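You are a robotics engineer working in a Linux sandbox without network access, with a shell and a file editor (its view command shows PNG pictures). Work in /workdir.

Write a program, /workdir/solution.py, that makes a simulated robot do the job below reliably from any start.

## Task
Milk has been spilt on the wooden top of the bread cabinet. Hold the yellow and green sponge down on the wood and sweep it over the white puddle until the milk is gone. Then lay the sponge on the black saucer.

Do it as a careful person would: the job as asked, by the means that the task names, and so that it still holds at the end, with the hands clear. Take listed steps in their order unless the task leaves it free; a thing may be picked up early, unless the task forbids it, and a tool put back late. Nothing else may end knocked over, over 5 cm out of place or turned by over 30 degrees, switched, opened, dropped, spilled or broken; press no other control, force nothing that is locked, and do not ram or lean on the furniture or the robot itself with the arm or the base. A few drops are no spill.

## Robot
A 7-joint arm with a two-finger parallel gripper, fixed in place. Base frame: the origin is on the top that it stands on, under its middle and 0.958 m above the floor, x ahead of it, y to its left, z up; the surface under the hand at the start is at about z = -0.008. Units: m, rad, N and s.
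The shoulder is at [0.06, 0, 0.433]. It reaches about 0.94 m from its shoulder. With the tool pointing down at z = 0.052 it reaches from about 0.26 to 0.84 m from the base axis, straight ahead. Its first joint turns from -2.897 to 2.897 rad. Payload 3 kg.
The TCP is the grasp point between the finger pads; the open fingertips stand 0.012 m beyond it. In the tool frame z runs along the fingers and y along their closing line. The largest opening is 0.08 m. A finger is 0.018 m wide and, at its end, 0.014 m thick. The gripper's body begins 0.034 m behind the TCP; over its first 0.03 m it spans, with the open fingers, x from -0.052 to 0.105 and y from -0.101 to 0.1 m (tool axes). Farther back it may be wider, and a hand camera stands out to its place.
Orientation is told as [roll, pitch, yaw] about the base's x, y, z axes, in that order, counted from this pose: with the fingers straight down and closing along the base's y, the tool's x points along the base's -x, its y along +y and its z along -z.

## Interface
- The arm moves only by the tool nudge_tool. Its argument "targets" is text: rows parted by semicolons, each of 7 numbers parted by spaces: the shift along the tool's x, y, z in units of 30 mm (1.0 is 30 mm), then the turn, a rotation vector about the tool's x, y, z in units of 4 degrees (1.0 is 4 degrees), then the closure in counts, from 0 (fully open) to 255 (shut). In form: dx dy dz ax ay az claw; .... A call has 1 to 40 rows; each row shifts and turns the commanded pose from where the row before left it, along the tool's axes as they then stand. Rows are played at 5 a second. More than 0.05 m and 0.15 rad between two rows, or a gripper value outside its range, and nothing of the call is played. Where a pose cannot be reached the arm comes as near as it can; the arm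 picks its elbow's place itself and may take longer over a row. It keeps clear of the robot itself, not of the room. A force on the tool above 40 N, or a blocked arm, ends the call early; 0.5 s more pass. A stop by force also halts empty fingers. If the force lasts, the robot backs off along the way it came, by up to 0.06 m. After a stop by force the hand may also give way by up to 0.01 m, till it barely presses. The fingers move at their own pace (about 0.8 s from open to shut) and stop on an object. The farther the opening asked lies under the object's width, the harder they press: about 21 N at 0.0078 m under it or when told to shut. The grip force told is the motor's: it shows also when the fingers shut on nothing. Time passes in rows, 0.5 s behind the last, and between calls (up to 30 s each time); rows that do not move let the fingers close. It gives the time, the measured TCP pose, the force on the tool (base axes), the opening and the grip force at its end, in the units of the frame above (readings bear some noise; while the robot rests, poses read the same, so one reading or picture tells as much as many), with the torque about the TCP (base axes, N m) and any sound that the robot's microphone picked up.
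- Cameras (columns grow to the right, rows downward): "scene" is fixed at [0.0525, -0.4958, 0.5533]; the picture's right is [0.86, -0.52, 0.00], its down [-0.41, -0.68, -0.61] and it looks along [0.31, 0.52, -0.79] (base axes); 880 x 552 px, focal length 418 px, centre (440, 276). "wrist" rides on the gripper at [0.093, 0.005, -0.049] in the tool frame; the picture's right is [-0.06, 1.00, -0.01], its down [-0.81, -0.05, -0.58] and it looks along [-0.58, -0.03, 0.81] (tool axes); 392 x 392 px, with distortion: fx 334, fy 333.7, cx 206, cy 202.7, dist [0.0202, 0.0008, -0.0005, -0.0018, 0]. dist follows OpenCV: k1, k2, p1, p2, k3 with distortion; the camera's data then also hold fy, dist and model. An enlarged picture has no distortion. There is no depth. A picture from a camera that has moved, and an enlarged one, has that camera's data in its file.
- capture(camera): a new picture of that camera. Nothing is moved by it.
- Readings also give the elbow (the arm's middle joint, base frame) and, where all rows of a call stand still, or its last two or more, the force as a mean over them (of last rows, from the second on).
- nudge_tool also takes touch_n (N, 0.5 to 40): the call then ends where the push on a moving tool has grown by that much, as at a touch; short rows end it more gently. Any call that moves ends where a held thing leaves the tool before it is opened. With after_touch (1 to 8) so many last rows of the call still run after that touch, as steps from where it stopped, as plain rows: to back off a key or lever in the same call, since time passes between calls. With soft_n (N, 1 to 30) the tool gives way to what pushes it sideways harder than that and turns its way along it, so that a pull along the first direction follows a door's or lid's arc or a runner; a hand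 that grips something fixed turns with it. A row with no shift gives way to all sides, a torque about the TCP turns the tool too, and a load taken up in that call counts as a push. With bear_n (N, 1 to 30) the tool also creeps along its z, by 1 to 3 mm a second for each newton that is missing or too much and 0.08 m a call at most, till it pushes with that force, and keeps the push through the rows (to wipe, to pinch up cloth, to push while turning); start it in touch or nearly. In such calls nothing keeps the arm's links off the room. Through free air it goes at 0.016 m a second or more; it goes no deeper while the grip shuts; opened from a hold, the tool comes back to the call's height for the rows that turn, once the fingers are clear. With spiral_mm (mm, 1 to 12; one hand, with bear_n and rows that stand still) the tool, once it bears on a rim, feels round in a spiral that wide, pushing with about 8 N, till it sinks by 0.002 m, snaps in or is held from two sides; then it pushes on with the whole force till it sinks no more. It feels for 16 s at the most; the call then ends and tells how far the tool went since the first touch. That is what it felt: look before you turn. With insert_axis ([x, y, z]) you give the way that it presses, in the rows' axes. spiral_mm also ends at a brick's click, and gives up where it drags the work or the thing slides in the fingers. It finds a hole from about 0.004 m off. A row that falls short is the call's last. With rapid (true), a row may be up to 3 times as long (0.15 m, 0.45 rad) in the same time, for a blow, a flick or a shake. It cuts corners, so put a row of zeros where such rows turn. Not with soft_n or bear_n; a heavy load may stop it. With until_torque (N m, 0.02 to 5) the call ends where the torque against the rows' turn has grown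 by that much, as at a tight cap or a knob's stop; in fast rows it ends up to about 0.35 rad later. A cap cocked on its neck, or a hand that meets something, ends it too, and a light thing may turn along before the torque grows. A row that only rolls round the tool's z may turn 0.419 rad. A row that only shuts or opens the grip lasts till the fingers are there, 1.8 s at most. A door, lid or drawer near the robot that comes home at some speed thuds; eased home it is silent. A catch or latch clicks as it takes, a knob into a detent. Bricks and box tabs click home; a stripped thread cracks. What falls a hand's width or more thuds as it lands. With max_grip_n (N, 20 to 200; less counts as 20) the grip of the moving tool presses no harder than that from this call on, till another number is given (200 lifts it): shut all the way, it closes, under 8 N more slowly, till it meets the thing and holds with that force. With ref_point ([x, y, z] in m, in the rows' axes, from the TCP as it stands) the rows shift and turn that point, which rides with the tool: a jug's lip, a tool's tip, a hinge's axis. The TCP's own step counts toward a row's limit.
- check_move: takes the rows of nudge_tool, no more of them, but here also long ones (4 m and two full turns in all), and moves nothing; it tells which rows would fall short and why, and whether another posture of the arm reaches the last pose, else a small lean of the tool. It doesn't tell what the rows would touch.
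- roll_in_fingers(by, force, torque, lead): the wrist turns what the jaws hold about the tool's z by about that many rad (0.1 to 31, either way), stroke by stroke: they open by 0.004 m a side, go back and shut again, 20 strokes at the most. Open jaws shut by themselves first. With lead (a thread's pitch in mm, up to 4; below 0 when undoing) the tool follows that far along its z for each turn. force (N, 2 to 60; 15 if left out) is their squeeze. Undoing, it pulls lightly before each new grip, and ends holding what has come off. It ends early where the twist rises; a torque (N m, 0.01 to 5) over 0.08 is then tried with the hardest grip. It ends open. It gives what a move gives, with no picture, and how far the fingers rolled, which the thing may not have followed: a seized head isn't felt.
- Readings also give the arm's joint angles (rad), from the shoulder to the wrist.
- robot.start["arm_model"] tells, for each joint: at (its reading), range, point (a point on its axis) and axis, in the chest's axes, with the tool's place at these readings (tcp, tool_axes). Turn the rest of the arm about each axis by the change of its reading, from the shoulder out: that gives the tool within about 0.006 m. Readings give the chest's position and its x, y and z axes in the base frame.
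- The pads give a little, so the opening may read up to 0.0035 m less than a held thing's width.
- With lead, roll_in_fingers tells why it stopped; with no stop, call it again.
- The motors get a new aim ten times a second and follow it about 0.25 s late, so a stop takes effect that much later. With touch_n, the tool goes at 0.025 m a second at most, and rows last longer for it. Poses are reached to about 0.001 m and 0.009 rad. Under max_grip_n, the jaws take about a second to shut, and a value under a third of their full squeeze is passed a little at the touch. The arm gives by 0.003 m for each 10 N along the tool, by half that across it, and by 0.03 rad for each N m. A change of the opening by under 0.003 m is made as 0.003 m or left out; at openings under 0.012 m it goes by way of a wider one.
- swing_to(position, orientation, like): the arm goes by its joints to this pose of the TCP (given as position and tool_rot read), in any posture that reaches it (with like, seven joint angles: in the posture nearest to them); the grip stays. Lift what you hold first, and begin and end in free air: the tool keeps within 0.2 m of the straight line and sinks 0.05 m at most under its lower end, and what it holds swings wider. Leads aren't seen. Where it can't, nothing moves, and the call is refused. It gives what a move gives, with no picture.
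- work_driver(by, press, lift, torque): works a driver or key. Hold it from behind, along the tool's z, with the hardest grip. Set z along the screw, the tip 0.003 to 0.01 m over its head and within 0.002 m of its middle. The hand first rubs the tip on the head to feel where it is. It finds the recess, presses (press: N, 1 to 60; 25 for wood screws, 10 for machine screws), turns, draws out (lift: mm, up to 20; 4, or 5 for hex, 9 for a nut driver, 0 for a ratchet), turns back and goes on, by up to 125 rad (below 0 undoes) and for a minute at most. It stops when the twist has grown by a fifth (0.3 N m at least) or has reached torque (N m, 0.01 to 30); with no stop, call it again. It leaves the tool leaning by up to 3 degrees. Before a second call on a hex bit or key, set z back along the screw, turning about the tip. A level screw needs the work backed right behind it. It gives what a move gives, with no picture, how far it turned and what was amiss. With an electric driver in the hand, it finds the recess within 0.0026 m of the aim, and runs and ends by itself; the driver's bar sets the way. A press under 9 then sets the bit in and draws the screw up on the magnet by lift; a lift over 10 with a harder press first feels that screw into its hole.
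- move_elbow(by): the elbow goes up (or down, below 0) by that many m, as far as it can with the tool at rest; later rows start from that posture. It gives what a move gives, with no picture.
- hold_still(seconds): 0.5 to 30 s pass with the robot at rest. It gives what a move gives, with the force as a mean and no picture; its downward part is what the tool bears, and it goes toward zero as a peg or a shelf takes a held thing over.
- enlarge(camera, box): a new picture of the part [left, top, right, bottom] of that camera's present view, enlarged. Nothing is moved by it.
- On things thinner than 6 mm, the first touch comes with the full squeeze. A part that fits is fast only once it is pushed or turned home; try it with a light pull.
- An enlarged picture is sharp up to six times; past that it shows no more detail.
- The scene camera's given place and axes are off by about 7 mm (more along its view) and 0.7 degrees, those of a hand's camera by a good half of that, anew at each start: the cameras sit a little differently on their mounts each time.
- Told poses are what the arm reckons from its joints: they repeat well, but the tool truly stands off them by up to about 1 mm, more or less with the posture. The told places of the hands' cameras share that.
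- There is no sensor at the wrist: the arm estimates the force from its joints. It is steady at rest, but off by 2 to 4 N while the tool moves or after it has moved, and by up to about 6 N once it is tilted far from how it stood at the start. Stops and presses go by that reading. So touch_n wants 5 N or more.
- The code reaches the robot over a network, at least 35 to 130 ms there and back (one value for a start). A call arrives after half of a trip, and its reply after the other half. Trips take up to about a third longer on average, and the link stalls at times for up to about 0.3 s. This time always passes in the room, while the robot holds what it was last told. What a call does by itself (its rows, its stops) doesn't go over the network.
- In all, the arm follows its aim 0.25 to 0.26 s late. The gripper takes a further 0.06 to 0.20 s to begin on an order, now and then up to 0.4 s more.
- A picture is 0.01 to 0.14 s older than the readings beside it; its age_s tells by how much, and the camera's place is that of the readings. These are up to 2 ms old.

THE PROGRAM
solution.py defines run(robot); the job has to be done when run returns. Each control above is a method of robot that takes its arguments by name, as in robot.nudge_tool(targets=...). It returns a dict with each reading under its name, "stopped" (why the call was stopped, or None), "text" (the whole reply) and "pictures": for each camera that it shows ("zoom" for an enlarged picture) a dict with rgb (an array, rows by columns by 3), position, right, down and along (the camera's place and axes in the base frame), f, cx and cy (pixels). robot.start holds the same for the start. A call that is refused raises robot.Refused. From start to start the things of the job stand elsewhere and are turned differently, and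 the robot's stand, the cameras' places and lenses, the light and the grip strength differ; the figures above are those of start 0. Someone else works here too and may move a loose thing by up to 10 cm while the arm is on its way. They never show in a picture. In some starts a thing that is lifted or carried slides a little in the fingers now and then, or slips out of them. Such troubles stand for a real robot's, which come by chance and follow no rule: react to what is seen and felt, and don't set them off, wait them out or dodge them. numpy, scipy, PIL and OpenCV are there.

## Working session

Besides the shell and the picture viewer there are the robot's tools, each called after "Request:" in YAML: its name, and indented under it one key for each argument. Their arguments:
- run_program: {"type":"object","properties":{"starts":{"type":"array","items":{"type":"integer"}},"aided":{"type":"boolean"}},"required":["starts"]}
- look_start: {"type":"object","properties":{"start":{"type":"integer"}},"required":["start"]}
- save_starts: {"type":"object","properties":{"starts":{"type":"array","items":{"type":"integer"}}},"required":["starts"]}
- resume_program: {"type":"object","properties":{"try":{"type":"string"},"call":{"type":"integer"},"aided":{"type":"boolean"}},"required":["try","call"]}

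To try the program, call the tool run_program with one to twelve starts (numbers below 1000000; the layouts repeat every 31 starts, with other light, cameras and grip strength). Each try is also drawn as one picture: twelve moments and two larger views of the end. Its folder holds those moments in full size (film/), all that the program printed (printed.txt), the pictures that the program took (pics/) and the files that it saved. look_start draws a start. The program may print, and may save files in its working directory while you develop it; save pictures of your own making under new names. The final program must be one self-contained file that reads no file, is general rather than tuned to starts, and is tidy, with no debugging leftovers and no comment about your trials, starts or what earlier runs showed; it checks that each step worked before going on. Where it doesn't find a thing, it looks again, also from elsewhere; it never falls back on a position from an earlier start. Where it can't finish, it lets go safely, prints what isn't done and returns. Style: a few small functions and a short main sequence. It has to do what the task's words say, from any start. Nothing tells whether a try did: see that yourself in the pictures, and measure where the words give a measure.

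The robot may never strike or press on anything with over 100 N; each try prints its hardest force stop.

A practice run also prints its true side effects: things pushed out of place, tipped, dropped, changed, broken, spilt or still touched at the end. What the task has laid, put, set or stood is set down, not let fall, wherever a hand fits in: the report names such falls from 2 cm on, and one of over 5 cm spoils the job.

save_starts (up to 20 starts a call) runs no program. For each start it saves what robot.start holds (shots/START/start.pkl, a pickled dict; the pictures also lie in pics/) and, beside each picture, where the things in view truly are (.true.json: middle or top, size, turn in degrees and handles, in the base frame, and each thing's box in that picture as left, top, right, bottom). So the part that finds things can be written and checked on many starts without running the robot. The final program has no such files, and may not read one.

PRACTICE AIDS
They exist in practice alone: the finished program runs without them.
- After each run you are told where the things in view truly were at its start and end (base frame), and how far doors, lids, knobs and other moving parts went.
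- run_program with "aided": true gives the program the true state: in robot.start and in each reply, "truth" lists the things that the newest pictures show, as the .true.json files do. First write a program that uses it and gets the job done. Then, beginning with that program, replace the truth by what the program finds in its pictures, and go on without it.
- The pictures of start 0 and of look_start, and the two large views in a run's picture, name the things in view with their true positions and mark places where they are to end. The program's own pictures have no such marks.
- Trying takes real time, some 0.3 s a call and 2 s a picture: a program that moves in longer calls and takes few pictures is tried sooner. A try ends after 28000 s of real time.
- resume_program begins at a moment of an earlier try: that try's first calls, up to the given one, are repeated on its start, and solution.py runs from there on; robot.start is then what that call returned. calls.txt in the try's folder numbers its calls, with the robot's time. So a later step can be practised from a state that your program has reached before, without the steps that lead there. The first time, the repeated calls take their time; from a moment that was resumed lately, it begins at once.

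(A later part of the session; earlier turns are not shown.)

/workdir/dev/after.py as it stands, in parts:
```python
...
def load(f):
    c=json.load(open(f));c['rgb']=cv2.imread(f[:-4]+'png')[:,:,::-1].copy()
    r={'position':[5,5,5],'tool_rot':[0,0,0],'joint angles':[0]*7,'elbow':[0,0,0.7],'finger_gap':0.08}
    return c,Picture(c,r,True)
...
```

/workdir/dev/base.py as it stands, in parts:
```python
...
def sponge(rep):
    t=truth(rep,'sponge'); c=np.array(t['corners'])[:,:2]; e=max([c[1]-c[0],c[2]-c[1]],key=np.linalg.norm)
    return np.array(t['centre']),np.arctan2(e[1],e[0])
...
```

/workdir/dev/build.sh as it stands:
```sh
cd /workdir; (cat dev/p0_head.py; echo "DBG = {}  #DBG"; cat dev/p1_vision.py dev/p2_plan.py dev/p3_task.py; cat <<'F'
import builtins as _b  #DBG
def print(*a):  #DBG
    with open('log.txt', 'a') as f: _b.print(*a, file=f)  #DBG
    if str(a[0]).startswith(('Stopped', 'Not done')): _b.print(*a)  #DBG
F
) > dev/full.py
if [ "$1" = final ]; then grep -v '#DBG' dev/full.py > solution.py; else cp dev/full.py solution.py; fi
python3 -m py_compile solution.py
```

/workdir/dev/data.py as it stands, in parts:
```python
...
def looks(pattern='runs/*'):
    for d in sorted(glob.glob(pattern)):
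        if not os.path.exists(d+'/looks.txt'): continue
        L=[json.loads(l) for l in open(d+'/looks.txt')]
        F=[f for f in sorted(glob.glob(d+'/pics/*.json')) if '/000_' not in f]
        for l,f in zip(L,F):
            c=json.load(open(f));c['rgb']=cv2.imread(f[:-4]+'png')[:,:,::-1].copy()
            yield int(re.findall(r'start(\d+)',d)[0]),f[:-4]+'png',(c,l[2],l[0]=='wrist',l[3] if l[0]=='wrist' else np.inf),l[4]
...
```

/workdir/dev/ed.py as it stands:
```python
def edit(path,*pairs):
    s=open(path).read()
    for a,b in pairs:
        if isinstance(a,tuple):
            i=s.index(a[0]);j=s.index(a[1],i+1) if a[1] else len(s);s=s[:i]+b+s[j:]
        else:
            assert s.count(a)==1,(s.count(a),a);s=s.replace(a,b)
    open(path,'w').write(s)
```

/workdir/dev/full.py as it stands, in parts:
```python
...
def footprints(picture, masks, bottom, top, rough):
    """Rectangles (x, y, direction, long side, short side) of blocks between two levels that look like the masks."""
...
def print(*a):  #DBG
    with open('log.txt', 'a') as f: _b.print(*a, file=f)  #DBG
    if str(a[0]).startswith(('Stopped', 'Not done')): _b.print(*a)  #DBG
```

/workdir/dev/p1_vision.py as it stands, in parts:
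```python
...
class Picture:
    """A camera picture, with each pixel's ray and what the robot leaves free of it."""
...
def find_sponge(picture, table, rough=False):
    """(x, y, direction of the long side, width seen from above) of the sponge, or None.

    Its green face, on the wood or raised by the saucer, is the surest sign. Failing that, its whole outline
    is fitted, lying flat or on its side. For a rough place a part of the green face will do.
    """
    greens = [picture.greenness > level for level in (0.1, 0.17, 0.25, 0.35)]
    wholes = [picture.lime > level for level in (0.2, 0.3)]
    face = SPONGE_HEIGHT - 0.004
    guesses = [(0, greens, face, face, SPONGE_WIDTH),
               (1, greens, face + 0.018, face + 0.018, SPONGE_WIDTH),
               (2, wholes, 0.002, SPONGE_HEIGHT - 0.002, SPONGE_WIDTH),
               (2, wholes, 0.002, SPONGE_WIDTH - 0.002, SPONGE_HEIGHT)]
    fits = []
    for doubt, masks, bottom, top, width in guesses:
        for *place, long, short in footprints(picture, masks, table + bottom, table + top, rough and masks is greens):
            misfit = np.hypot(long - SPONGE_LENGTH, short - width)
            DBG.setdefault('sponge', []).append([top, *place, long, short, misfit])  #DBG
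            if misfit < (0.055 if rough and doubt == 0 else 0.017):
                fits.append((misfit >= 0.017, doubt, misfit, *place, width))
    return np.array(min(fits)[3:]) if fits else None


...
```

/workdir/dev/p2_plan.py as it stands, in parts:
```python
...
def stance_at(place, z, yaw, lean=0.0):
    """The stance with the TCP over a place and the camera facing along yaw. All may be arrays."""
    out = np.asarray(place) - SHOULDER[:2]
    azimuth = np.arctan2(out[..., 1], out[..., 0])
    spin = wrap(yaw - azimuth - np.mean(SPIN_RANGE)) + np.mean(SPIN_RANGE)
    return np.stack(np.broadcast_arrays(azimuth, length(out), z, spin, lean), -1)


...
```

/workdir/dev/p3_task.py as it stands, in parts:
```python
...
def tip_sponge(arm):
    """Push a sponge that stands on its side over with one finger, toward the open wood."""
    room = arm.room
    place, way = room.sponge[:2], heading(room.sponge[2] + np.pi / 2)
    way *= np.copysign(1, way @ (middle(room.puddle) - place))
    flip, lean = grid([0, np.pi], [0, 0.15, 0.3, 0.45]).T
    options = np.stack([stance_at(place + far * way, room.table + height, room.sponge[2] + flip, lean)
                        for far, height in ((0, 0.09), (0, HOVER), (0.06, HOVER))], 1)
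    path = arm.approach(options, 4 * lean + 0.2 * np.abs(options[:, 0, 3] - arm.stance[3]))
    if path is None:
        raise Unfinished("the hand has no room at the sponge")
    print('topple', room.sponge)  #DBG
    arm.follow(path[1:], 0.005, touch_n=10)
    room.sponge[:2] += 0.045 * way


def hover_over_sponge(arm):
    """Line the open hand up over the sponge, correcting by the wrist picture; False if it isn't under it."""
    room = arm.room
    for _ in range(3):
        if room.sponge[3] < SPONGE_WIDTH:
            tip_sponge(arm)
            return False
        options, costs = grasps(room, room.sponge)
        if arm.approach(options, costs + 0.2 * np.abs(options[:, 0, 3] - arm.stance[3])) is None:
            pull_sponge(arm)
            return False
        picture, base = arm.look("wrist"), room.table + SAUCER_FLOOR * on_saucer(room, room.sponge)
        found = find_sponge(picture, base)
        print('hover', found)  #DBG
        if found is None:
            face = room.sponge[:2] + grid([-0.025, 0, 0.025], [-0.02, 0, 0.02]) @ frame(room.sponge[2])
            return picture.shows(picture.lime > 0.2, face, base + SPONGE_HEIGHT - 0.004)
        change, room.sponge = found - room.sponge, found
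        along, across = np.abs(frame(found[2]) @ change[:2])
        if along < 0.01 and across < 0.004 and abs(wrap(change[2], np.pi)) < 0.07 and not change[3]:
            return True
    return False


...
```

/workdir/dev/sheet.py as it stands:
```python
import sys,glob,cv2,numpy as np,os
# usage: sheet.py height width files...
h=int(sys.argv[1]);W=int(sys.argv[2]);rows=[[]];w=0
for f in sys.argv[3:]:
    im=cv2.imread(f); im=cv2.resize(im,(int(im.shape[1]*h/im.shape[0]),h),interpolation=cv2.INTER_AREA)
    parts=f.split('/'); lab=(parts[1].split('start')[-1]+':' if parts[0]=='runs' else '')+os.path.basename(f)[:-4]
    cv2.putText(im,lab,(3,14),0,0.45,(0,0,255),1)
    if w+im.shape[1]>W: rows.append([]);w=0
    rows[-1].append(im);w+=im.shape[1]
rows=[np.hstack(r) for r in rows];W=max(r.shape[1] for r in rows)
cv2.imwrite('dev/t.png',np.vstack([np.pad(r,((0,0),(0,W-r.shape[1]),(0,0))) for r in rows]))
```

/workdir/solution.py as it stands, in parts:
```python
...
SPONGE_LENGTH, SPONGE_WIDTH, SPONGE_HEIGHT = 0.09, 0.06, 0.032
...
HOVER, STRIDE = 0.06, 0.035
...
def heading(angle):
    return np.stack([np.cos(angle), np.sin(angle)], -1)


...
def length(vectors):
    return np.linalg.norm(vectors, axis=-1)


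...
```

View /workdir/runs/053_start14/film.png

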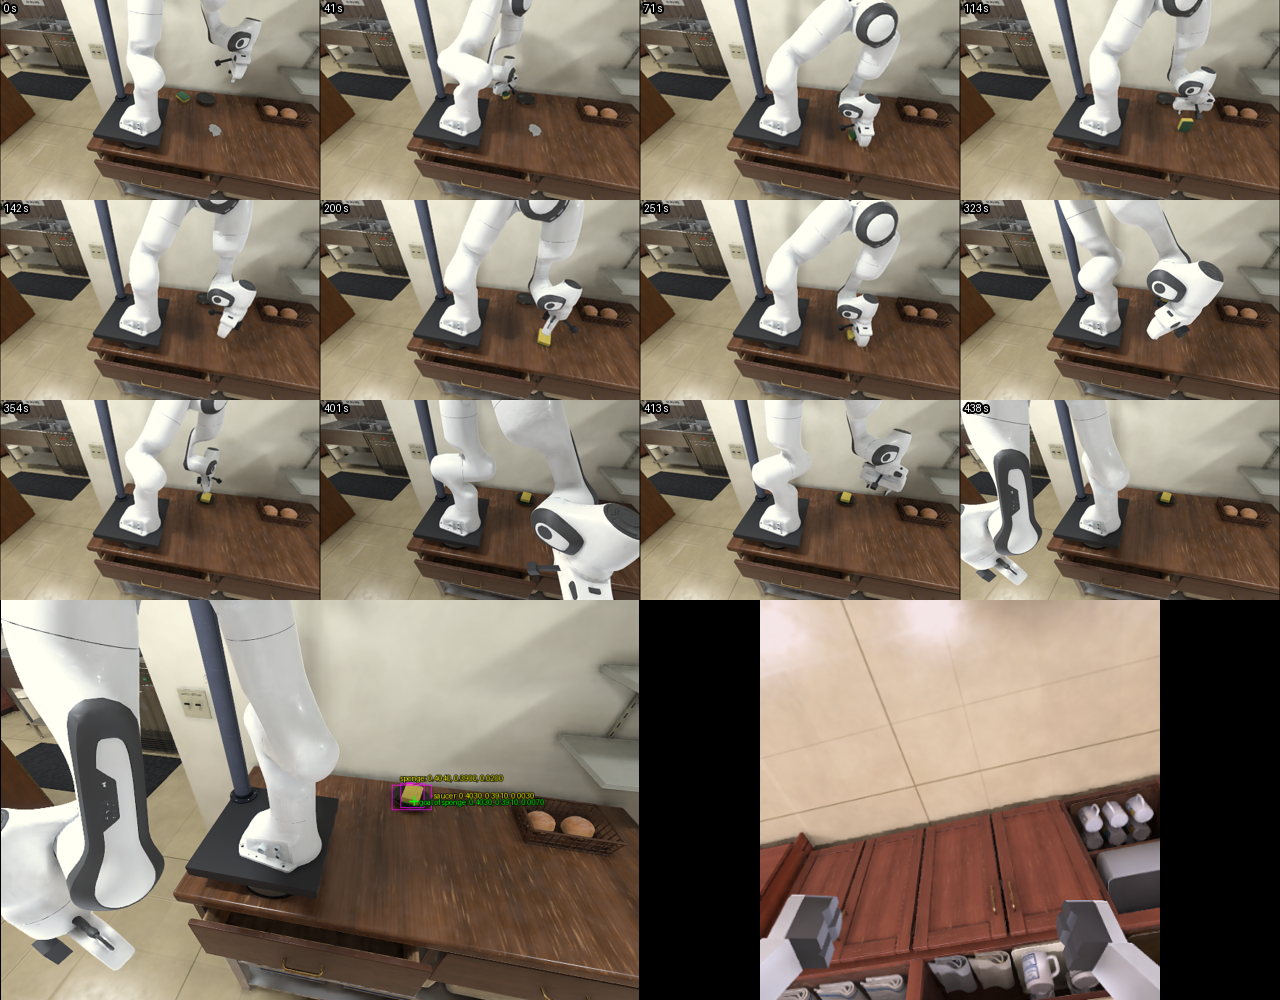

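```bash
cd /workdir && P=runs/053_start14/pics; python3 dev/sheet.py 392 1600 $P/082_wrist.png $P/090_wrist.png $P/129_wrist.png $P/132_wrist.png $P/156_wrist.png $P/160_wrist.png $P/164_wrist.png $P/192_wrist.png $P/247_wrist.png $P/251_wrist.png $P/256_wrist.png $P/260_wrist.png; head -c 600 runs/053_start14/looks.txt
```

```text
["wrist", [0.3915, 0.2816, 0.335], {"position": [0.484, 0.2813, 0.2874], "tool_rot": [0.0, 0.0, 0.002], "joint angles": [0.588, 0.101, -0.003, 2.354, 0.0, 0.686, 0.585], "elbow": [0.1551, 0.0631, 0.7389], "finger_gap": 0.08}, Infinity, 0.0]
["wrist", [0.3915, 0.2817, 0.3349], {"position": [0.4842, 0.2811, 0.2873], "tool_rot": [0.0, 0.0, 0.002], "joint angles": [0.588, 0.101, -0.003, 2.354, 0.0, 0.686, 0.583], "elbow": [0.1551, 0.0631, 0.7389], "finger_gap": 0.0361}, Infinity, 0.0]
["wrist", [0.26112211091333054, 0.20054526108813417, 0.3125999600160533], {"position": [0.3483, 0.1597, 0.2547], "
```

View /workdir/dev/t.png

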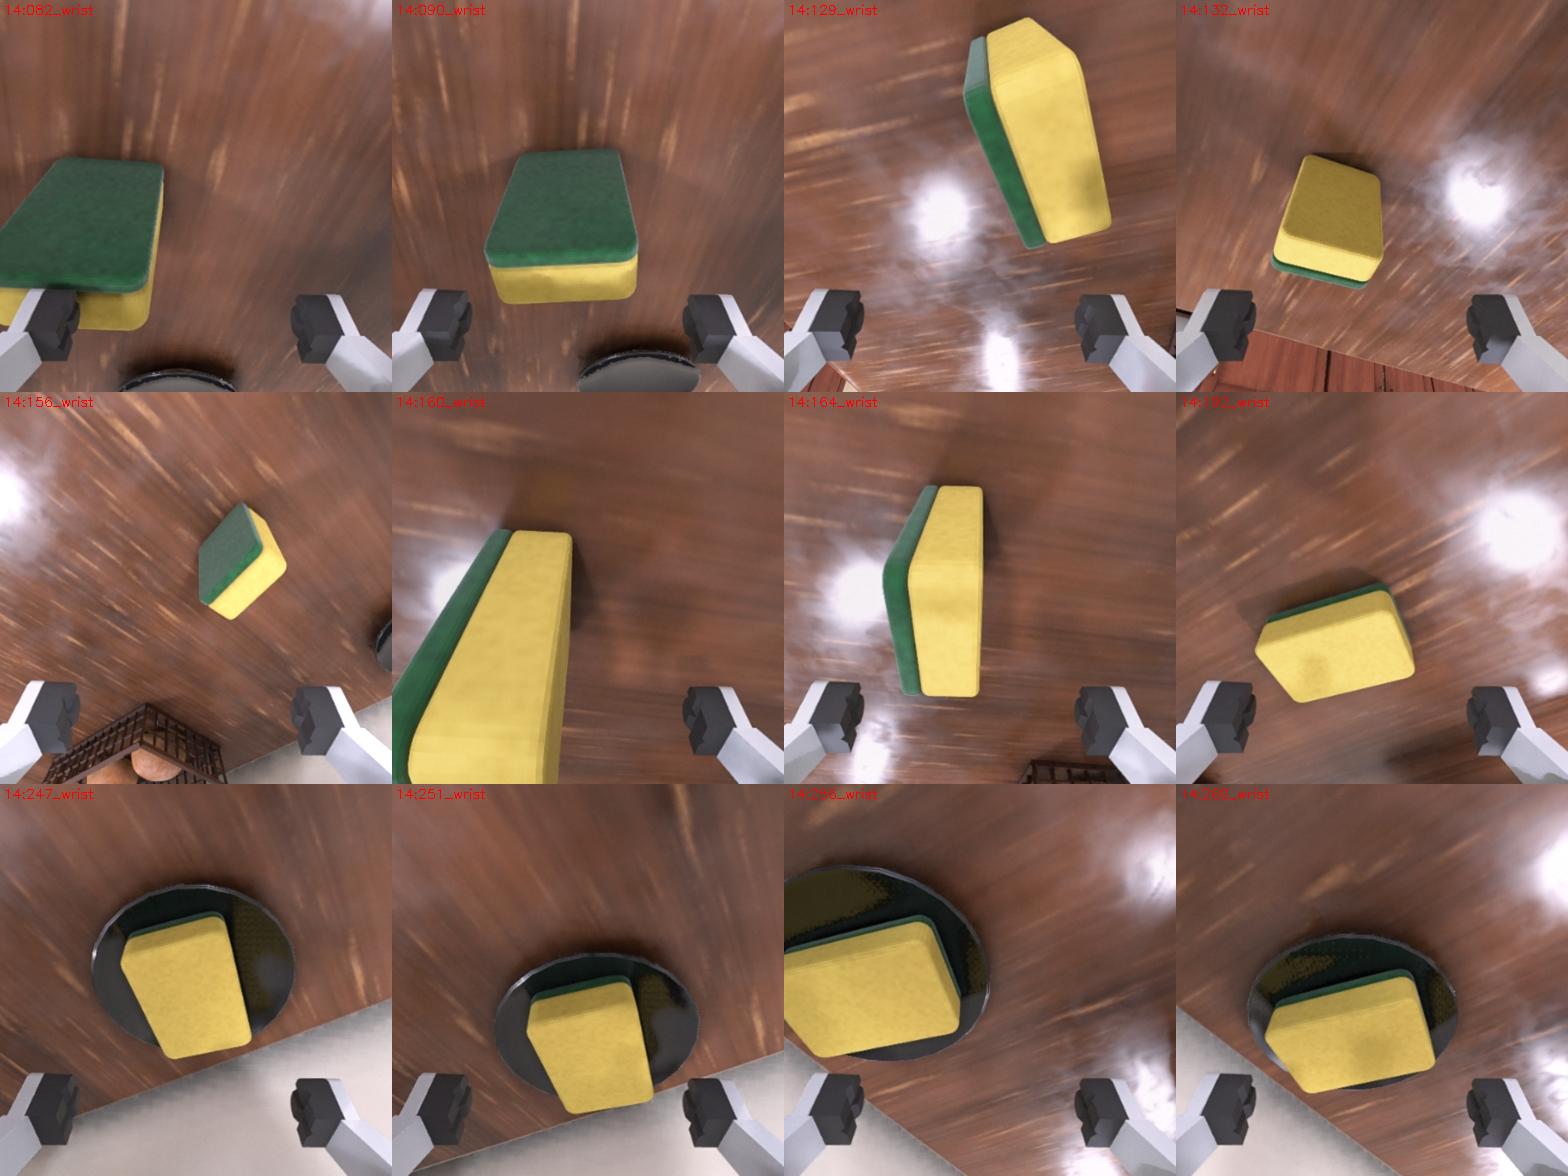

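```bash
cd /workdir && cp solution.py dev/final_c.py && mkdir -p dev/src_c && cp dev/p?_*.py dev/src_c/ && grep -n "DBG" dev/p3_task.py dev/p1_vision.py dev/p2_plan.py | cut -c1-200; python3 - <<'E'
import sys; sys.path.insert(0,'dev')
from ed import edit
edit('dev/p1_vision.py',
('''    """(x, y, direction of the long side, width seen from above) of the sponge, or None.
''','''    """(x, y, direction of the long side, height) of the sponge, or None.
'''),
('''    is fitted, lying flat or on its side. For a rough place a part of the green face will do.
''','''    is fitted: flat, on its side or on its end. For a rough place a part of the green face will do.
'''),
('''    wholes = [picture.lime > level for level in (0.2, 0.3)]
''','''    unmirrored = (picture.green > picture.wood_blue + 0.1) | (picture.greenness > 0.6)
    wholes = [picture.lime > 0.2, picture.lime > 0.3, (picture.lime > 0.3) & unmirrored]
'''),
('''    guesses = [(0, greens, face, face, SPONGE_WIDTH),
               (1, greens, face + 0.018, face + 0.018, SPONGE_WIDTH),
               (2, wholes, 0.002, SPONGE_HEIGHT - 0.002, SPONGE_WIDTH),
               (2, wholes, 0.002, SPONGE_WIDTH - 0.002, SPONGE_HEIGHT)]
''','''    guesses = [(0, greens, face, face, SPONGE_HEIGHT),
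               (1, greens, face + 0.018, face + 0.018, SPONGE_HEIGHT),
               (2, wholes, 0.002, SPONGE_HEIGHT - 0.002, SPONGE_HEIGHT),
               (2, wholes, 0.002, SPONGE_WIDTH - 0.002, SPONGE_WIDTH),
               (2, wholes, 0.002, SPONGE_LENGTH - 0.002, SPONGE_LENGTH)]
'''),
('''    for doubt, masks, bottom, top, width in guesses:
''','''    for doubt, masks, bottom, top, height in guesses:
        sides = np.setdiff1d([SPONGE_HEIGHT, SPONGE_WIDTH, SPONGE_LENGTH], height)
'''),
('''            misfit = np.hypot(long - SPONGE_LENGTH, short - width)
''','''            misfit = length(sides - [short, long])
'''),
('''doubt, misfit, *place, width))''','''doubt, misfit, *place, height))'''))
edit('dev/p3_task.py',
('''    """Push a sponge that stands on its side over with one finger, toward the open wood."""
''','''    """Push a sponge that stands on its side or end over with one finger, toward the open wood."""
'''),
('''    place, way = room.sponge[:2], heading(room.sponge[2] + np.pi / 2)
''','''    place, way, top = room.sponge[:2], heading(room.sponge[2] + np.pi / 2), room.table + room.sponge[3]
'''),
('''    options = np.stack([stance_at(place + far * way, room.table + height, room.sponge[2] + flip, lean)
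                        for far, height in ((0, 0.09), (0, HOVER), (0.06, HOVER))], 1)
''','''    options = np.stack([stance_at(place + far * way, top + above, room.sponge[2] + flip, lean)
                        for far, above in ((0, 0.03), (0, 0), (0.06, 0))], 1)
'''),
('''        if room.sponge[3] < SPONGE_WIDTH:
''','''        if room.sponge[3] > SPONGE_HEIGHT:
'''))
E
sh dev/build.sh final; cp solution.py dev/cand.py; cp dev/final_c.py solution.py; nproc
cat > dev/cmp_sponge.py <<'E'
import sys,glob,json,cv2,numpy as np,importlib.util
from multiprocessing import Pool
cv2.setNumThreads(1)
def mod(p,n):
    s=importlib.util.spec_from_file_location(n,p);m=importlib.util.module_from_spec(s);s.loader.exec_module(m);return m
A,B=mod('dev/final_c.py','a'),mod('dev/cand.py','b')
def fmt(r): return None if r is None else np.round(r,3).tolist()
def one(d):
    out=[];n=0
    L=[json.loads(l) for l in open(d+'/looks.txt')]
    F=[f for f in sorted(glob.glob(d+'/pics/*.json')) if '/000_' not in f]
    for f,(name,pos,r,hor,table) in zip(F,L):
        if r['finger_gap']<0.07: continue
        c=json.load(open(f));c['rgb']=cv2.imread(f[:-4]+'png')[:,:,::-1].copy();c['position']=pos
        p=B.Picture(c,r,name=='wrist');n+=1
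        for rough in (False,True):
            a,b=A.find_sponge(p,table,rough),B.find_sponge(p,table,rough)
            if (a is None)!=(b is None) or a is not None and (np.abs(a[:2]-b[:2]).max()>0.001 or abs(a[3]+b[3]-0.092)>1e-6):
                out.append(f'{f[5:-5]} {int(rough)} {fmt(a)} {fmt(b)}')
    return n,out
if __name__=='__main__':
    N=0
    for n,o in Pool().imap(one,sys.argv[1:]):
        N+=n
        for l in o: print(l)
    print(N,'pictures')
E
time python3 dev/cmp_sponge.py runs/053_*
```

```text
dev/p3_task.py:47:            print('locate', name, place, '->', None if found is None else (middle(found) if name == 'puddle' else found), np.hstack(DBG['saucer']) if name == 'saucer' else '')  #DBG
dev/p3_task.py:66:        print('measured', distance, room.wall()[1], min(doubt for *_, doubt in room.walls))  #DBG
dev/p3_task.py:122:    print('drag', path[2], path[-1])  #DBG
dev/p3_task.py:130:    arm.look('wrist')  #DBG
dev/p3_task.py:149:    print('topple', room.sponge)  #DBG
dev/p3_task.py:167:        print('hover', found)  #DBG
dev/p3_task.py:196:        print('touch', arm.height, arm.now['wrist_torque'])  #DBG
dev/p3_task.py:208:        print('overhang', arm.overhang, arm.horizon)  #DBG
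dev/p3_task.py:233:    print('wipe', path[1], np.array([c.min() for c in arm.room.clearance(path)]))  #DBG
dev/p3_task.py:253:        print('doubtful', len(doubtful))  #DBG
dev/p3_task.py:290:        print('over', below, DBG['saucer'][0])  #DBG
dev/p3_task.py:293:        print('moved')  #DBG
dev/p3_task.py:304:    print('laid', room.sponge, room.saucer)  #DBG
dev/p3_task.py:328:    print('clutter', len(arm.room.clutter), cKDTree(arm.room.clutter).query(middle(arm.room.puddle))[0])  #DBG
dev/p3_task.py:346:            print('dropped', arm.now['position'])  #DBG
dev/p3_task.py:352:    np.set_printoptions(precision=3, suppress=True, linewidth=200)  #DBG
dev/p1_vision.py:129:    DBG['shift'] = shifts[fit.argmax()] * 1000, fit.max() ** 0.5, fit[length(shifts - shifts[fit.argmax()]) > 0.005].max() ** 0.5  #DBG
dev/p1_vision.py:165:            DBG.setdefault('sponge', []).append([top, *place, long, short, misfit])  #DBG
dev/p1_vision.py:208:    DBG['saucer'] = (score[best], places[best], roundness[best], darkness[best], on_wood[best])  #DBG
dev/p1_vision.py:230:            DBG.setdefault('puddle', []).append([*points.mean(0), score, wide, narrow])  #DBG
dev/p2_plan.py:153:        print('   route', start, goal, 'firm %.3f %.3f %.3f loose %.3f' % (firm[best, 0], firm[best].min(), firm[best, -1], loose[best].min()), (firm[best] > allowed).all())  #DBG
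dev/p2_plan.py:207:            print('regrip')  #DBG
dev/p2_plan.py:220:            print('   held', self.overhang)  #DBG
dev/p2_plan.py:221:        import json; open('looks.txt', 'a').write(json.dumps([name, list(map(float, camera['position'])), {k: self.now[k] for k in ('position', 'tool_rot', 'joint angles', 'elbow', 
dev/p2_plan.py:230:        print('shift', *DBG['shift'])  #DBG
dev/p2_plan.py:257:            n = self.now; print('  t%.0f' % n['clock'], len(rows), feel, self.stance, 'F', n['ft_force'], 'g', n['finger_gap'], n['grip_force'], 'q', np.round(n['joint angles'], 1),
dev/p2_plan.py:270:            print('   check refused')  #DBG
dev/p2_plan.py:272:        if "fall short" in text: print('   check', len(rows), text[-170:])  #DBG
dev/p2_plan.py:282:            print('   straighten t%.0f' % self.now['clock'], joints, self.now['joint angles'], self.now['stopped'])  #DBG
dev/p2_plan.py:304:        print('   no approach', len(options), len(self.room.ranked(options, costs)))  #DBG
dev/p2_plan.py:323:        print('  gap', gap, self.now['finger_gap'], self.now['grip_force'], self.now['ft_force'])  #DBG
dev/p2_plan.py:346:        if self.room.walls: print('   wall', *self.room.wall(), len(self.room.walls))  #DBG
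2
053_start13/pics/079_wrist 0 None [0.522, 0.041, 0.141, 0.09]
053_start13/pics/090_wrist 0 None [0.526, 0.049, 0.141, 0.09]
053_start13/pics/090_wrist 1 [0.567, 0.143, 0.305, 0.06] [0.526, 0.049, 0.141, 0.09]
053_start13/pics/099_wrist 0 None [0.526, 0.043, 0.13, 0.09]
053_start13/pics/099_wrist 1 [0.565, 0.033, 0.041, 0.06] [0.526, 0.043, 0.13, 0.09]
053_start13/pics/104_wrist 0 None [0.525, 0.048, 0.141, 0.09]
053_start13/pics/104_wrist 1 [0.565, 0.085, 0.172, 0.06] [0.525, 0.048, 0.141, 0.09]
053_start13/pics/107_wrist 0 None [0.525, 0.048, 0.141, 0.09]
053_start13/pics/107_wrist 1 [0.52, 0.114, 0.16, 0.06] [0.525, 0.048, 0.141, 0.09]
053_start13/pics/112_wrist 0 None [0.525, 0.047, 0.139, 0.09]
053_start13/pics/112_wrist 1 [0.532, 0.097, 0.164, 0.06] [0.525, 0.047, 0.139, 0.09]
053_start13/pics/125_wrist 0 None [0.522, 0.05, 0.143, 0.09]
053_start13/pics/125_wrist 1 [0.466, 0.127, 3.119, 0.06] [0.522, 0.05, 0.143, 0.09]
053_start13/pics/137_scene 0 None [0.524, 0.044, 0.206, 0.09]
053_start13/pics/137_scene 1 [0.546, 0.125, 0.466, 0.06] [0.524, 0.044, 0.206, 0.09]
053_start13/pics/140_wrist 0 [0.518, 0.045, 0.198, 0.032] [0.524, 0.047, 0.18, 0.09]
053_start13/pics/140_wrist 1 [0.518, 0.045, 0.198, 0.032] [0.524, 0.047, 0.18, 0.09]
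053_start13/pics/141_scene 0 None [0.523, 0.045, 0.184, 0.09]
053_start13/pics/141_scene 1 [0.546, 0.125, 0.466, 0.06] [0.523, 0.045, 0.184, 0.09]
053_start13/pics/145_scene 0 None [0.523, 0.045, 0.184, 0.09]
053_start13/pics/145_scene 1 [0.547, 0.126, 0.466, 0.06] [0.523, 0.045, 0.184, 0.09]
053_start13/pics/153_scene 0 None [0.523, 0.045, 0.184, 0.09]
053_start13/pics/153_scene 1 [0.547, 0.126, 0.466, 0.06] [0.523, 0.045, 0.184, 0.09]
053_start13/pics/157_scene 0 None [0.523, 0.045, 0.184, 0.09]
053_start13/pics/157_scene 1 [0.55, 0.128, 0.363, 0.06] [0.523, 0.045, 0.184, 0.09]
053_start13/pics/161_scene 0 None [0.523, 0.045, 0.212, 0.09]
053_start13/pics/161_scene 1 [0.547, 0.126, 0.466, 0.06] [0.523, 0.045, 0.212, 0.09]
053_start13/pics/165_scene 0 None [0.523, 0.044, 0.201, 0.09]
053_start13/pics/165_scene 1 [0.546, 0.125, 0.466, 0.06] [0.523, 0.044, 0.201, 0.09]
053_start13/pics/170_scene 0 None [0.524, 0.045, 0.217, 0.09]
053_start13/pics/170_scene 1 [0.547, 0.126, 0.466, 0.06] [0.524, 0.045, 0.217, 0.09]
053_start13/pics/176_scene 0 None [0.524, 0.045, 0.169, 0.09]
053_start13/pics/176_scene 1 [0.547, 0.126, 0.466, 0.06] [0.524, 0.045, 0.169, 0.09]
053_start13/pics/180_wrist 0 None [0.523, 0.042, 0.188, 0.09]
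053_start13/pics/180_wrist 1 [0.535, 0.101, 0.267, 0.06] [0.523, 0.042, 0.188, 0.09]
053_start13/pics/181_scene 0 None [0.524, 0.045, 0.184, 0.09]
053_start13/pics/181_scene 1 [0.547, 0.126, 0.466, 0.06] [0.524, 0.045, 0.184, 0.09]
053_start13/pics/193_scene 0 None [0.525, 0.046, 0.203, 0.09]
053_start13/pics/193_scene 1 [0.547, 0.125, 0.45, 0.06] [0.525, 0.046, 0.203, 0.09]
053_start13/pics/197_scene 0 None [0.524, 0.045, 0.184, 0.09]
053_start13/pics/197_scene 1 [0.547, 0.126, 0.466, 0.06] [0.524, 0.045, 0.184, 0.09]
053_start13/pics/208_scene 0 None [0.524, 0.045, 0.184, 0.09]
053_start13/pics/208_scene 1 [0.547, 0.126, 0.466, 0.06] [0.524, 0.045, 0.184, 0.09]
053_start14/pics/087_wrist 0 None [0.501, 0.125, 0.162, 0.09]
053_start14/pics/087_wrist 1 [0.492, 0.127, 0.164, 0.06] [0.501, 0.125, 0.162, 0.09]
053_start14/pics/090_wrist 0 None [0.502, 0.125, 0.16, 0.09]
053_start14/pics/094_wrist 0 None [0.495, 0.124, 0.112, 0.09]
053_start14/pics/094_wrist 1 None [0.495, 0.124, 0.112, 0.09]
053_start14/pics/099_wrist 0 None [0.5, 0.119, 0.155, 0.09]
053_start14/pics/099_wrist 1 [0.479, 0.052, 0.439, 0.06] [0.5, 0.119, 0.155, 0.09]
053_start14/pics/126_wrist 0 None [0.505, 0.121, 0.165, 0.09]
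053_start14/pics/126_wrist 1 [0.561, 0.084, 0.106, 0.06] [0.505, 0.121, 0.165, 0.09]
053_start14/pics/129_wrist 0 [0.519, 0.124, 0.169, 0.032] [0.504, 0.12, 0.169, 0.09]
053_start14/pics/129_wrist 1 [0.519, 0.124, 0.169, 0.032] [0.504, 0.12, 0.169, 0.09]
053_start14/pics/132_wrist 0 None [0.504, 0.118, 0.171, 0.09]
053_start14/pics/132_wrist 1 [0.53, 0.035, 0.117, 0.06] [0.504, 0.118, 0.171, 0.09]
053_start14/pics/140_wrist 0 None [0.502, 0.123, 0.167, 0.09]
053_start14/pics/140_wrist 1 [0.527, 0.039, 0.136, 0.06] [0.502, 0.123, 0.167, 0.09]
053_start14/pics/153_wrist 0 None [0.503, 0.125, 0.169, 0.09]
053_start14/pics/153_wrist 1 [0.543, 0.136, 0.227, 0.06] [0.503, 0.125, 0.169, 0.09]
053_start14/pics/156_wrist 0 [0.516, 0.146, 0.164, 0.06] [0.502, 0.124, 0.164, 0.09]
053_start14/pics/164_wrist 0 None [0.506, 0.121, 0.168, 0.09]
053_start14/pics/164_wrist 1 [0.55, 0.097, 0.131, 0.06] [0.506, 0.121, 0.168, 0.09]
053_start14/pics/192_wrist 0 [0.495, 0.055, 1.369, 0.06] [0.492, 0.055, 1.369, 0.032]
053_start14/pics/192_wrist 1 [0.495, 0.055, 1.369, 0.06] [0.492, 0.055, 1.369, 0.032]
053_start14/pics/247_wrist 0 None [0.408, 0.4, 1.35, 0.032]
053_start14/pics/247_wrist 1 None [0.408, 0.4, 1.35, 0.032]
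053_start14/pics/251_wrist 0 None [0.41, 0.405, 1.351, 0.032]
053_start14/pics/251_wrist 1 [0.379, 0.333, 2.827, 0.06] [0.41, 0.405, 1.351, 0.032]
053_start14/pics/260_wrist 0 None [0.407, 0.382, 1.328, 0.06]
053_start14/pics/260_wrist 1 [0.454, 0.37, 1.281, 0.06] [0.407, 0.382, 1.328, 0.06]
053_start14/pics/264_wrist 0 None [0.409, 0.393, 1.335, 0.06]
053_start14/pics/264_wrist 1 [0.456, 0.391, 1.431, 0.06] [0.409, 0.393, 1.335, 0.06]
053_start14/pics/272_wrist 0 None [0.401, 0.354, 1.338, 0.09]
053_start14/pics/272_wrist 1 None [0.401, 0.354, 1.338, 0.09]
053_start14/pics/277_wrist 0 None [0.391, 0.4, 1.352, 0.09]
053_start14/pics/277_wrist 1 None [0.391, 0.4, 1.352, 0.09]
053_start14/pics/282_wrist 0 None [0.41, 0.389, 1.347, 0.032]
053_start14/pics/282_wrist 1 None [0.41, 0.389, 1.347, 0.032]
053_start14/pics/285_wrist 0 None [0.408, 0.396, 1.35, 0.032]
053_start14/pics/285_wrist 1 None [0.408, 0.396, 1.35, 0.032]
053_start14/pics/301_scene 0 None [0.389, 0.381, 2.96, 0.09]
053_start14/pics/301_scene 1 [0.383, 0.343, 3.051, 0.06] [0.389, 0.381, 2.96, 0.09]
053_start14/pics/310_wrist 0 None [0.416, 0.398, 1.352, 0.032]
053_start14/pics/313_wrist 0 None [0.399, 0.384, 1.357, 0.06]
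053_start14/pics/313_wrist 1 [0.352, 0.393, 1.409, 0.06] [0.399, 0.384, 1.357, 0.06]
053_start14/pics/318_wrist 0 None [0.396, 0.357, 1.348, 0.09]
053_start14/pics/318_wrist 1 None [0.396, 0.357, 1.348, 0.09]
053_start14/pics/325_wrist 0 None [0.419, 0.391, 1.336, 0.09]
053_start14/pics/325_wrist 1 None [0.419, 0.391, 1.336, 0.09]
053_start14/pics/335_wrist 0 None [0.403, 0.398, 1.342, 0.032]
053_start14/pics/335_wrist 1 None [0.403, 0.398, 1.342, 0.032]
053_start14/pics/339_wrist 0 None [0.387, 0.377, 1.353, 0.09]
053_start14/pics/339_wrist 1 [0.369, 0.359, 2.093, 0.06] [0.387, 0.377, 1.353, 0.09]
053_start14/pics/340_scene 0 None [0.387, 0.381, 3.057, 0.09]
053_start14/pics/340_scene 1 [0.383, 0.343, 3.039, 0.06] [0.387, 0.381, 3.057, 0.09]
053_start14/pics/344_scene 0 None [0.389, 0.381, 2.96, 0.09]
053_start14/pics/344_scene 1 [0.383, 0.344, 3.004, 0.06] [0.389, 0.381, 2.96, 0.09]
053_start14/pics/348_scene 0 None [0.389, 0.381, 2.96, 0.09]
053_start14/pics/348_scene 1 [0.385, 0.343, 3.039, 0.06] [0.389, 0.381, 2.96, 0.09]
053_start14/pics/353_scene 0 None [0.389, 0.381, 2.973, 0.09]
053_start14/pics/353_scene 1 [0.383, 0.343, 3.051, 0.06] [0.389, 0.381, 2.973, 0.09]
053_start14/pics/358_scene 0 None [0.388, 0.381, 2.973, 0.09]
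053_start14/pics/358_scene 1 [0.38, 0.344, 3.004, 0.06] [0.388, 0.381, 2.973, 0.09]
053_start14/pics/370_scene 0 None [0.388, 0.381, 2.998, 0.09]
053_start14/pics/370_scene 1 [0.382, 0.344, 3.039, 0.06] [0.388, 0.381, 2.998, 0.09]
053_start14/pics/373_wrist 0 None [0.4, 0.403, 1.336, 0.032]
053_start14/pics/373_wrist 1 [0.399, 0.328, 0.002, 0.06] [0.4, 0.403, 1.336, 0.032]
053_start14/pics/374_scene 0 None [0.388, 0.381, 2.998, 0.09]
053_start14/pics/374_scene 1 [0.383, 0.344, 3.004, 0.06] [0.388, 0.381, 2.998, 0.09]
053_start14/pics/377_wrist 0 None [0.404, 0.395, 1.336, 0.032]
053_start14/pics/377_wrist 1 None [0.404, 0.395, 1.336, 0.032]
053_start14/pics/378_scene 0 None [0.388, 0.381, 2.998, 0.09]
053_start14/pics/378_scene 1 [0.383, 0.344, 3.004, 0.06] [0.388, 0.381, 2.998, 0.09]
053_start14/pics/382_scene 0 None [0.389, 0.381, 2.96, 0.09]
053_start14/pics/382_scene 1 [0.383, 0.343, 3.051, 0.06] [0.389, 0.381, 2.96, 0.09]
053_start18/pics/087_wrist 0 None [0.42, 0.319, 2.549, 0.09]
053_start18/pics/087_wrist 1 [0.449, 0.282, 2.596, 0.06] [0.42, 0.319, 2.549, 0.09]
053_start18/pics/105_wrist 0 [0.43, 0.26, 2.426, 0.032] [0.405, 0.24, 2.313, 0.09]
053_start18/pics/105_wrist 1 [0.43, 0.26, 2.426, 0.032] [0.405, 0.24, 2.313, 0.09]
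194 pictures
real	0m25.488s
user	0m45.675s
sys	0m0.775s
```

```bash
cd /workdir && cat > dev/fits.py <<'E'
import sys,glob,json,cv2,numpy as np
exec(open('dev/cand.py').read())
for d in sys.argv[1:]:
    L=[json.loads(l) for l in open(d+'/looks.txt')]
    F=[f for f in sorted(glob.glob(d+'/pics/*.json')) if '/000_' not in f]
    for f,(name,pos,r,hor,table) in zip(F,L):
        if r['finger_gap']<0.07 or name!='wrist': continue
        c=json.load(open(f));c['rgb']=cv2.imread(f[:-4]+'png')[:,:,::-1].copy();c['position']=pos
        p=Picture(c,r,True)
        un=(p.green>p.wood_blue+0.1)|(p.greenness>0.6)
        W=[p.lime>0.2,p.lime>0.3,(p.lime>0.3)&un]
        o=[]
        for b,h in((0,.032),(.012,.032),(0,.06),(0,.09)):
            s=np.setdiff1d([.032,.06,.09],h)
            q=[(length(s-[sh,lo]),lo,sh) for *_,lo,sh in footprints(p,W,table+b+.002,table+b+h-.002,False)]
            o.append('%3.0f(%3.0f,%3.0f)'%tuple(1000*np.array(min(q))) if q else '     -      ')
        if any('(' in x for x in o): print(f[9:-11].replace('/pics/',' '),*o)
E
python3 dev/fits.py runs/053_start13 runs/053_start14 runs/053_start18; P=runs/053_start18/pics; python3 dev/sheet.py 392 1600 $(ls $P/*wrist.png | tail -12)
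```

```text
start13 021   3( 92, 62)   3( 87, 58)  29( 67, 51)  23( 37, 36)
start13 024   1( 91, 61)  18( 74, 51)  49( 41, 38)      -      
start13 079  35(112, 87)  23(103, 79)  28( 89, 60)   6( 65, 29)
start13 083      -            -            -        21( 73, 49)
start13 090      -            -        52(113, 79)  13( 69, 41)
start13 099      -            -        40(118, 60)  11( 70, 33)
start13 104  51(141, 56)  40(129, 52)  21(106, 45)   9( 69, 34)
start13 107  37(108, 93)  26(100, 85)  35( 88, 67)  10( 66, 40)
start13 112  26(112, 74)  15(102, 68)  25( 90, 57)   9( 67, 38)
start13 125      -            -        48(105, 77)  12( 69, 41)
start13 136  12(101, 57)   9( 97, 54)   4( 86, 32)   7( 67, 33)
start13 140  18( 92, 42)  19( 88, 41)  12( 80, 38)   5( 65, 33)
start13 180  20( 99, 78)  15( 95, 74)  27( 83, 58)   9( 67, 38)
start14 023   4( 92, 63)   5( 85, 59)  24( 71, 46)  11( 49, 29)
start14 028   1( 89, 60)  17( 75, 52)  47( 44, 41)      -      
start14 087  35(111, 88)  23(102, 80)  30( 89, 62)   7( 66, 35)
start14 090  54(118,107)  42(107, 98)  46( 87, 78)   7( 66, 37)
start14 094 105(195, 61)  86(176, 56)  49(136, 47)  14( 74, 32)
start14 099      -            -        35( 98, 66)  10( 67, 39)
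start14 126  59(148, 70)  45(135, 64)  30(110, 54)  10( 69, 37)
start14 129  39(129, 57)  29(118, 52)  17( 99, 46)   8( 68, 34)
start14 132  41(112, 95)  32(104, 89)  47( 81, 78)  11( 66, 41)
start14 140  41(111, 95)  28(102, 86)  32( 89, 64)   6( 66, 32)
start14 153  40(130, 60)  32(122, 57)  17(100, 46)   8( 68, 31)
start14 156  17(101, 73)  11( 96, 69)  23( 85, 54)   7( 67, 34)
start14 164  61(151, 57)  48(137, 53)  25(111, 46)   9( 69, 34)
start14 192   6( 95, 62)   3( 88, 62)  18( 72, 35)      -      
start14 197   8( 95, 65)   2( 88, 61)  16( 76, 39)  20( 55, 12)
start14 201   7( 95, 65)   9( 82, 57)  44( 48, 45)      -      
start14 247  14(100, 71)   6( 91, 65)  34( 68, 58)  15( 45, 34)
start14 251  15(100, 72)   6( 89, 65)  34( 80, 64)  17( 43, 33)
start14 260  16(104, 68)   5( 95, 61)   8( 82, 32)      -      
start14 264  16(103, 69)   5( 94, 62)  15( 76, 37)  35( 42,  2)
start14 272  16(101, 71)   5( 92, 65)  33( 69, 57)  14( 57, 46)
start14 277  18(104, 72)   7( 95, 65)  22( 83, 53)   1( 60, 33)
start14 282  13(100, 69)   7( 96, 65)  19( 89, 51)  16( 76, 31)
start14 285  13( 99, 69)   7( 94, 66)  28( 79, 58)  14( 58, 46)
start14 310   8( 96, 65)   3( 91, 63)  22( 69, 39)  32( 38,  9)
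start14 313  18(105, 71)   6( 95, 63)  11( 79, 34)      -      
start14 318  16(101, 71)   6( 92, 65)  32( 70, 57)  14( 60, 46)
start14 325  17(103, 71)   7( 94, 65)  22( 83, 53)   2( 62, 33)
start14 335  15(102, 70)   6( 93, 65)  29( 76, 57)  17( 48, 44)
start14 339  13( 99, 70)   6( 93, 65)  24( 76, 51)   9( 51, 32)
start14 365      -            -        84( 10,  8)      -      
start14 369  53(141, 74)  46(135, 70)  34(123, 40)  44( 94,  4)
start14 373  10( 96, 68)   6( 92, 65)  34( 64, 54)  22( 38, 31)
start14 377  13( 99, 69)   8( 95, 66)  32( 81, 63)  24( 63, 56)
start14 389  47( 46, 43)  50( 44, 40)      -            -      
start18 018   3( 89, 63)   3( 87, 59)  26( 74, 52)  11( 52, 40)
start18 026  12( 78, 60)  28( 64, 50)  52( 38, 33)      -      
start18 087  41(125, 82)  27(112, 75)  34( 84, 65)  15( 60, 47)
start18 092  37(125, 71)  24(114, 64)  12( 97, 42)      -      
start18 101  21( 75, 74)  23( 68, 66)      -            -      
start18 105  18( 98, 76)   7( 89, 67)  13( 79, 39)  11( 59, 21)
start18 116   5( 86, 61)   4( 94, 61)  24( 73, 49)  20( 40, 29)
start18 126  10( 81, 64)   9( 84, 67)  44( 50, 50)      -      
start18 155  12( 95, 71)   6( 87, 66)  37(101, 67)   9( 51, 31)
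```

View /workdir/dev/t.png

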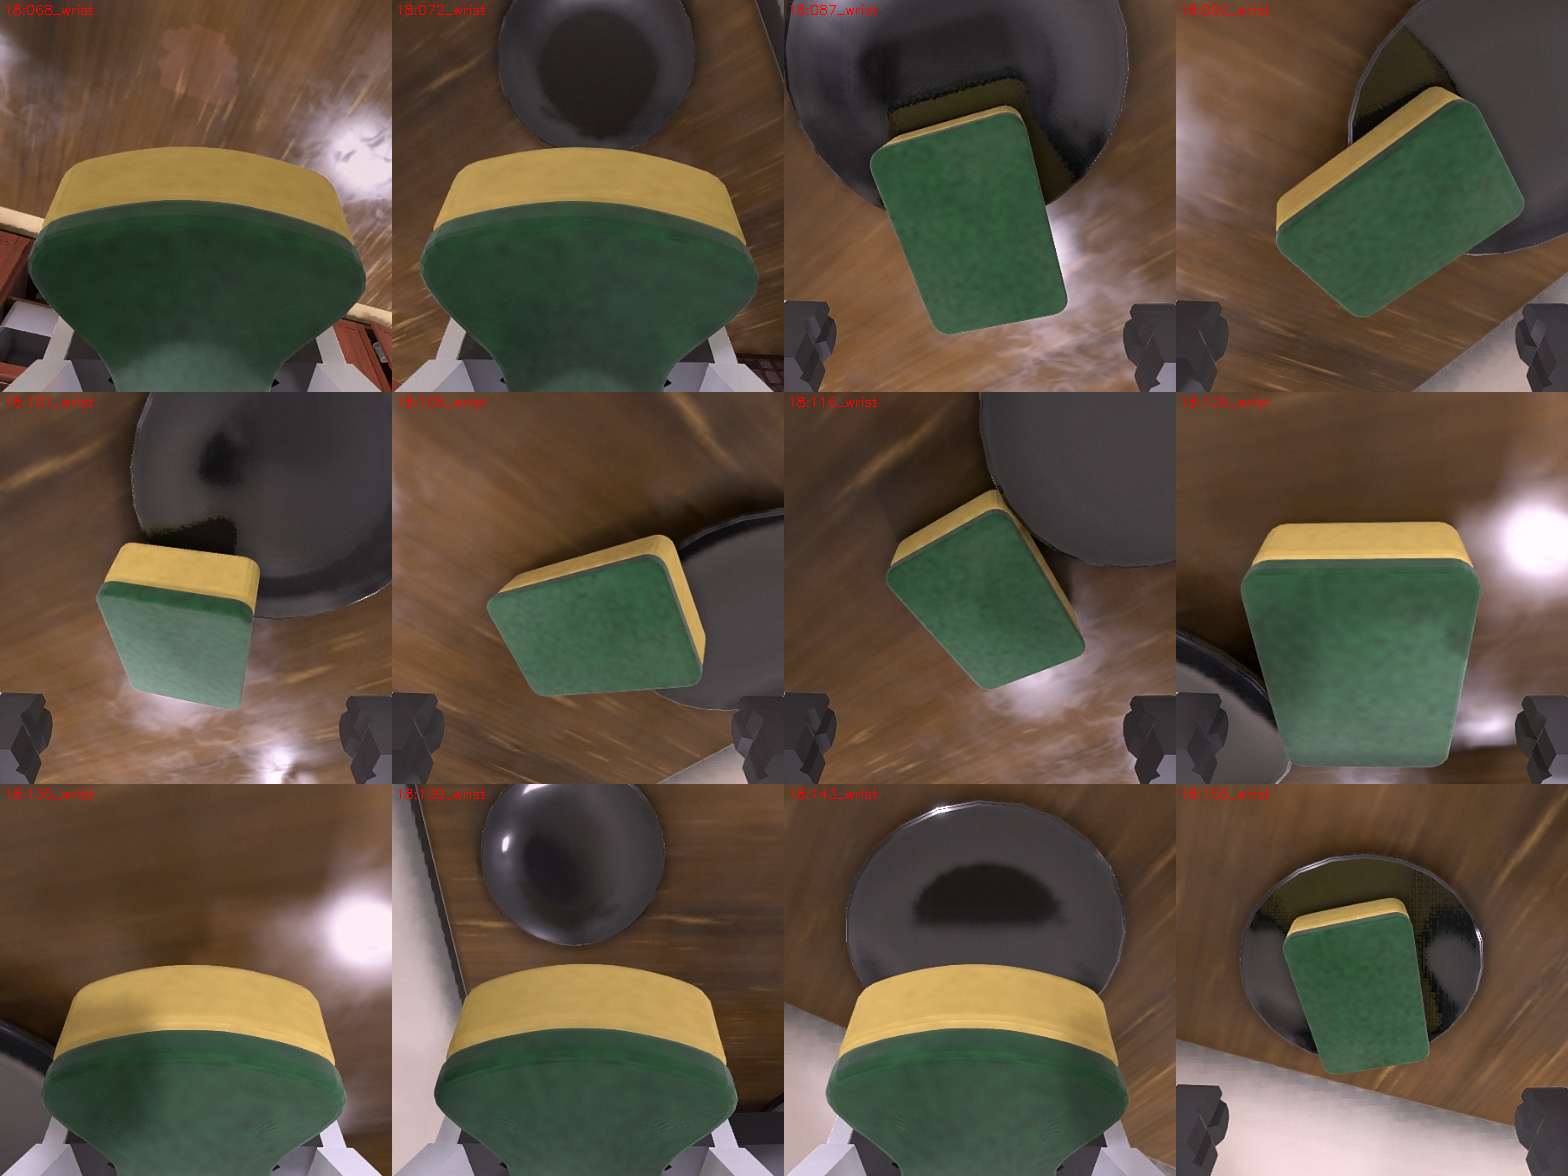

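```bash
cd /workdir && python3 - <<'E'
import sys; sys.path.insert(0,'dev')
from ed import edit
edit('dev/p1_vision.py',
('''               (2, wholes, 0.002, SPONGE_HEIGHT - 0.002, SPONGE_HEIGHT),
''','''               (2, wholes, 0.002, SPONGE_HEIGHT - 0.002, SPONGE_HEIGHT),
               (2, wholes, 0.014, SPONGE_HEIGHT + 0.01, SPONGE_HEIGHT),
'''),
('''            misfit = length(sides - [short, long])
''','''            misfit = length(sides - [short, long]) * SPONGE_LENGTH / sides[1]
'''))
E
sh dev/build.sh final; cp solution.py dev/cand.py
cat >> solution.py <<'E'


def run(robot):
    for s in (0, 5, 10, 20, 30, 30):
        if s:
            robot.hold_still(seconds=s)
        r = robot.capture(camera="wrist")
        print(r.get("clock"), [t for t in r.get("truth", [])])
E
python3 dev/after.py runs/050_start969060; grep -n capture runs/053_start18/calls.txt | head -14; ls runs/053_start18/pics | grep png | tr '\n' ' '
```

```text
969060 [('024', 0.28), ('029', 0.28), ('037', 0.37), ('062', 0.33), ('066', 0.29), ('072', 0.39)] [6]
1:1 0.8 s capture
4:4 3.6 s capture
9:9 8.4 s capture
12:12 11.0 s capture
16:16 15.1 s capture
22:22 24.4 s capture
29:29 40.1 s capture
48:48 88.2 s capture
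52:52 93.6 s capture
55:55 95.8 s capture
58:58 98.9 s capture
71:71 112.9 s capture
75:75 117.1 s capture
83:83 127.8 s capture
000_scene.png 000_wrist.png 001_wrist.png 004_wrist.png 010_wrist.png 014_wrist.png 018_wrist.png 026_wrist.png 034_wrist.png 060_wrist.png 065_wrist.png 068_wrist.png 072_wrist.png 087_wrist.png 092_wrist.png 101_wrist.png 105_wrist.png 116_wrist.png 126_wrist.png 135_wrist.png 139_wrist.png 143_wrist.png 155_wrist.png 
```

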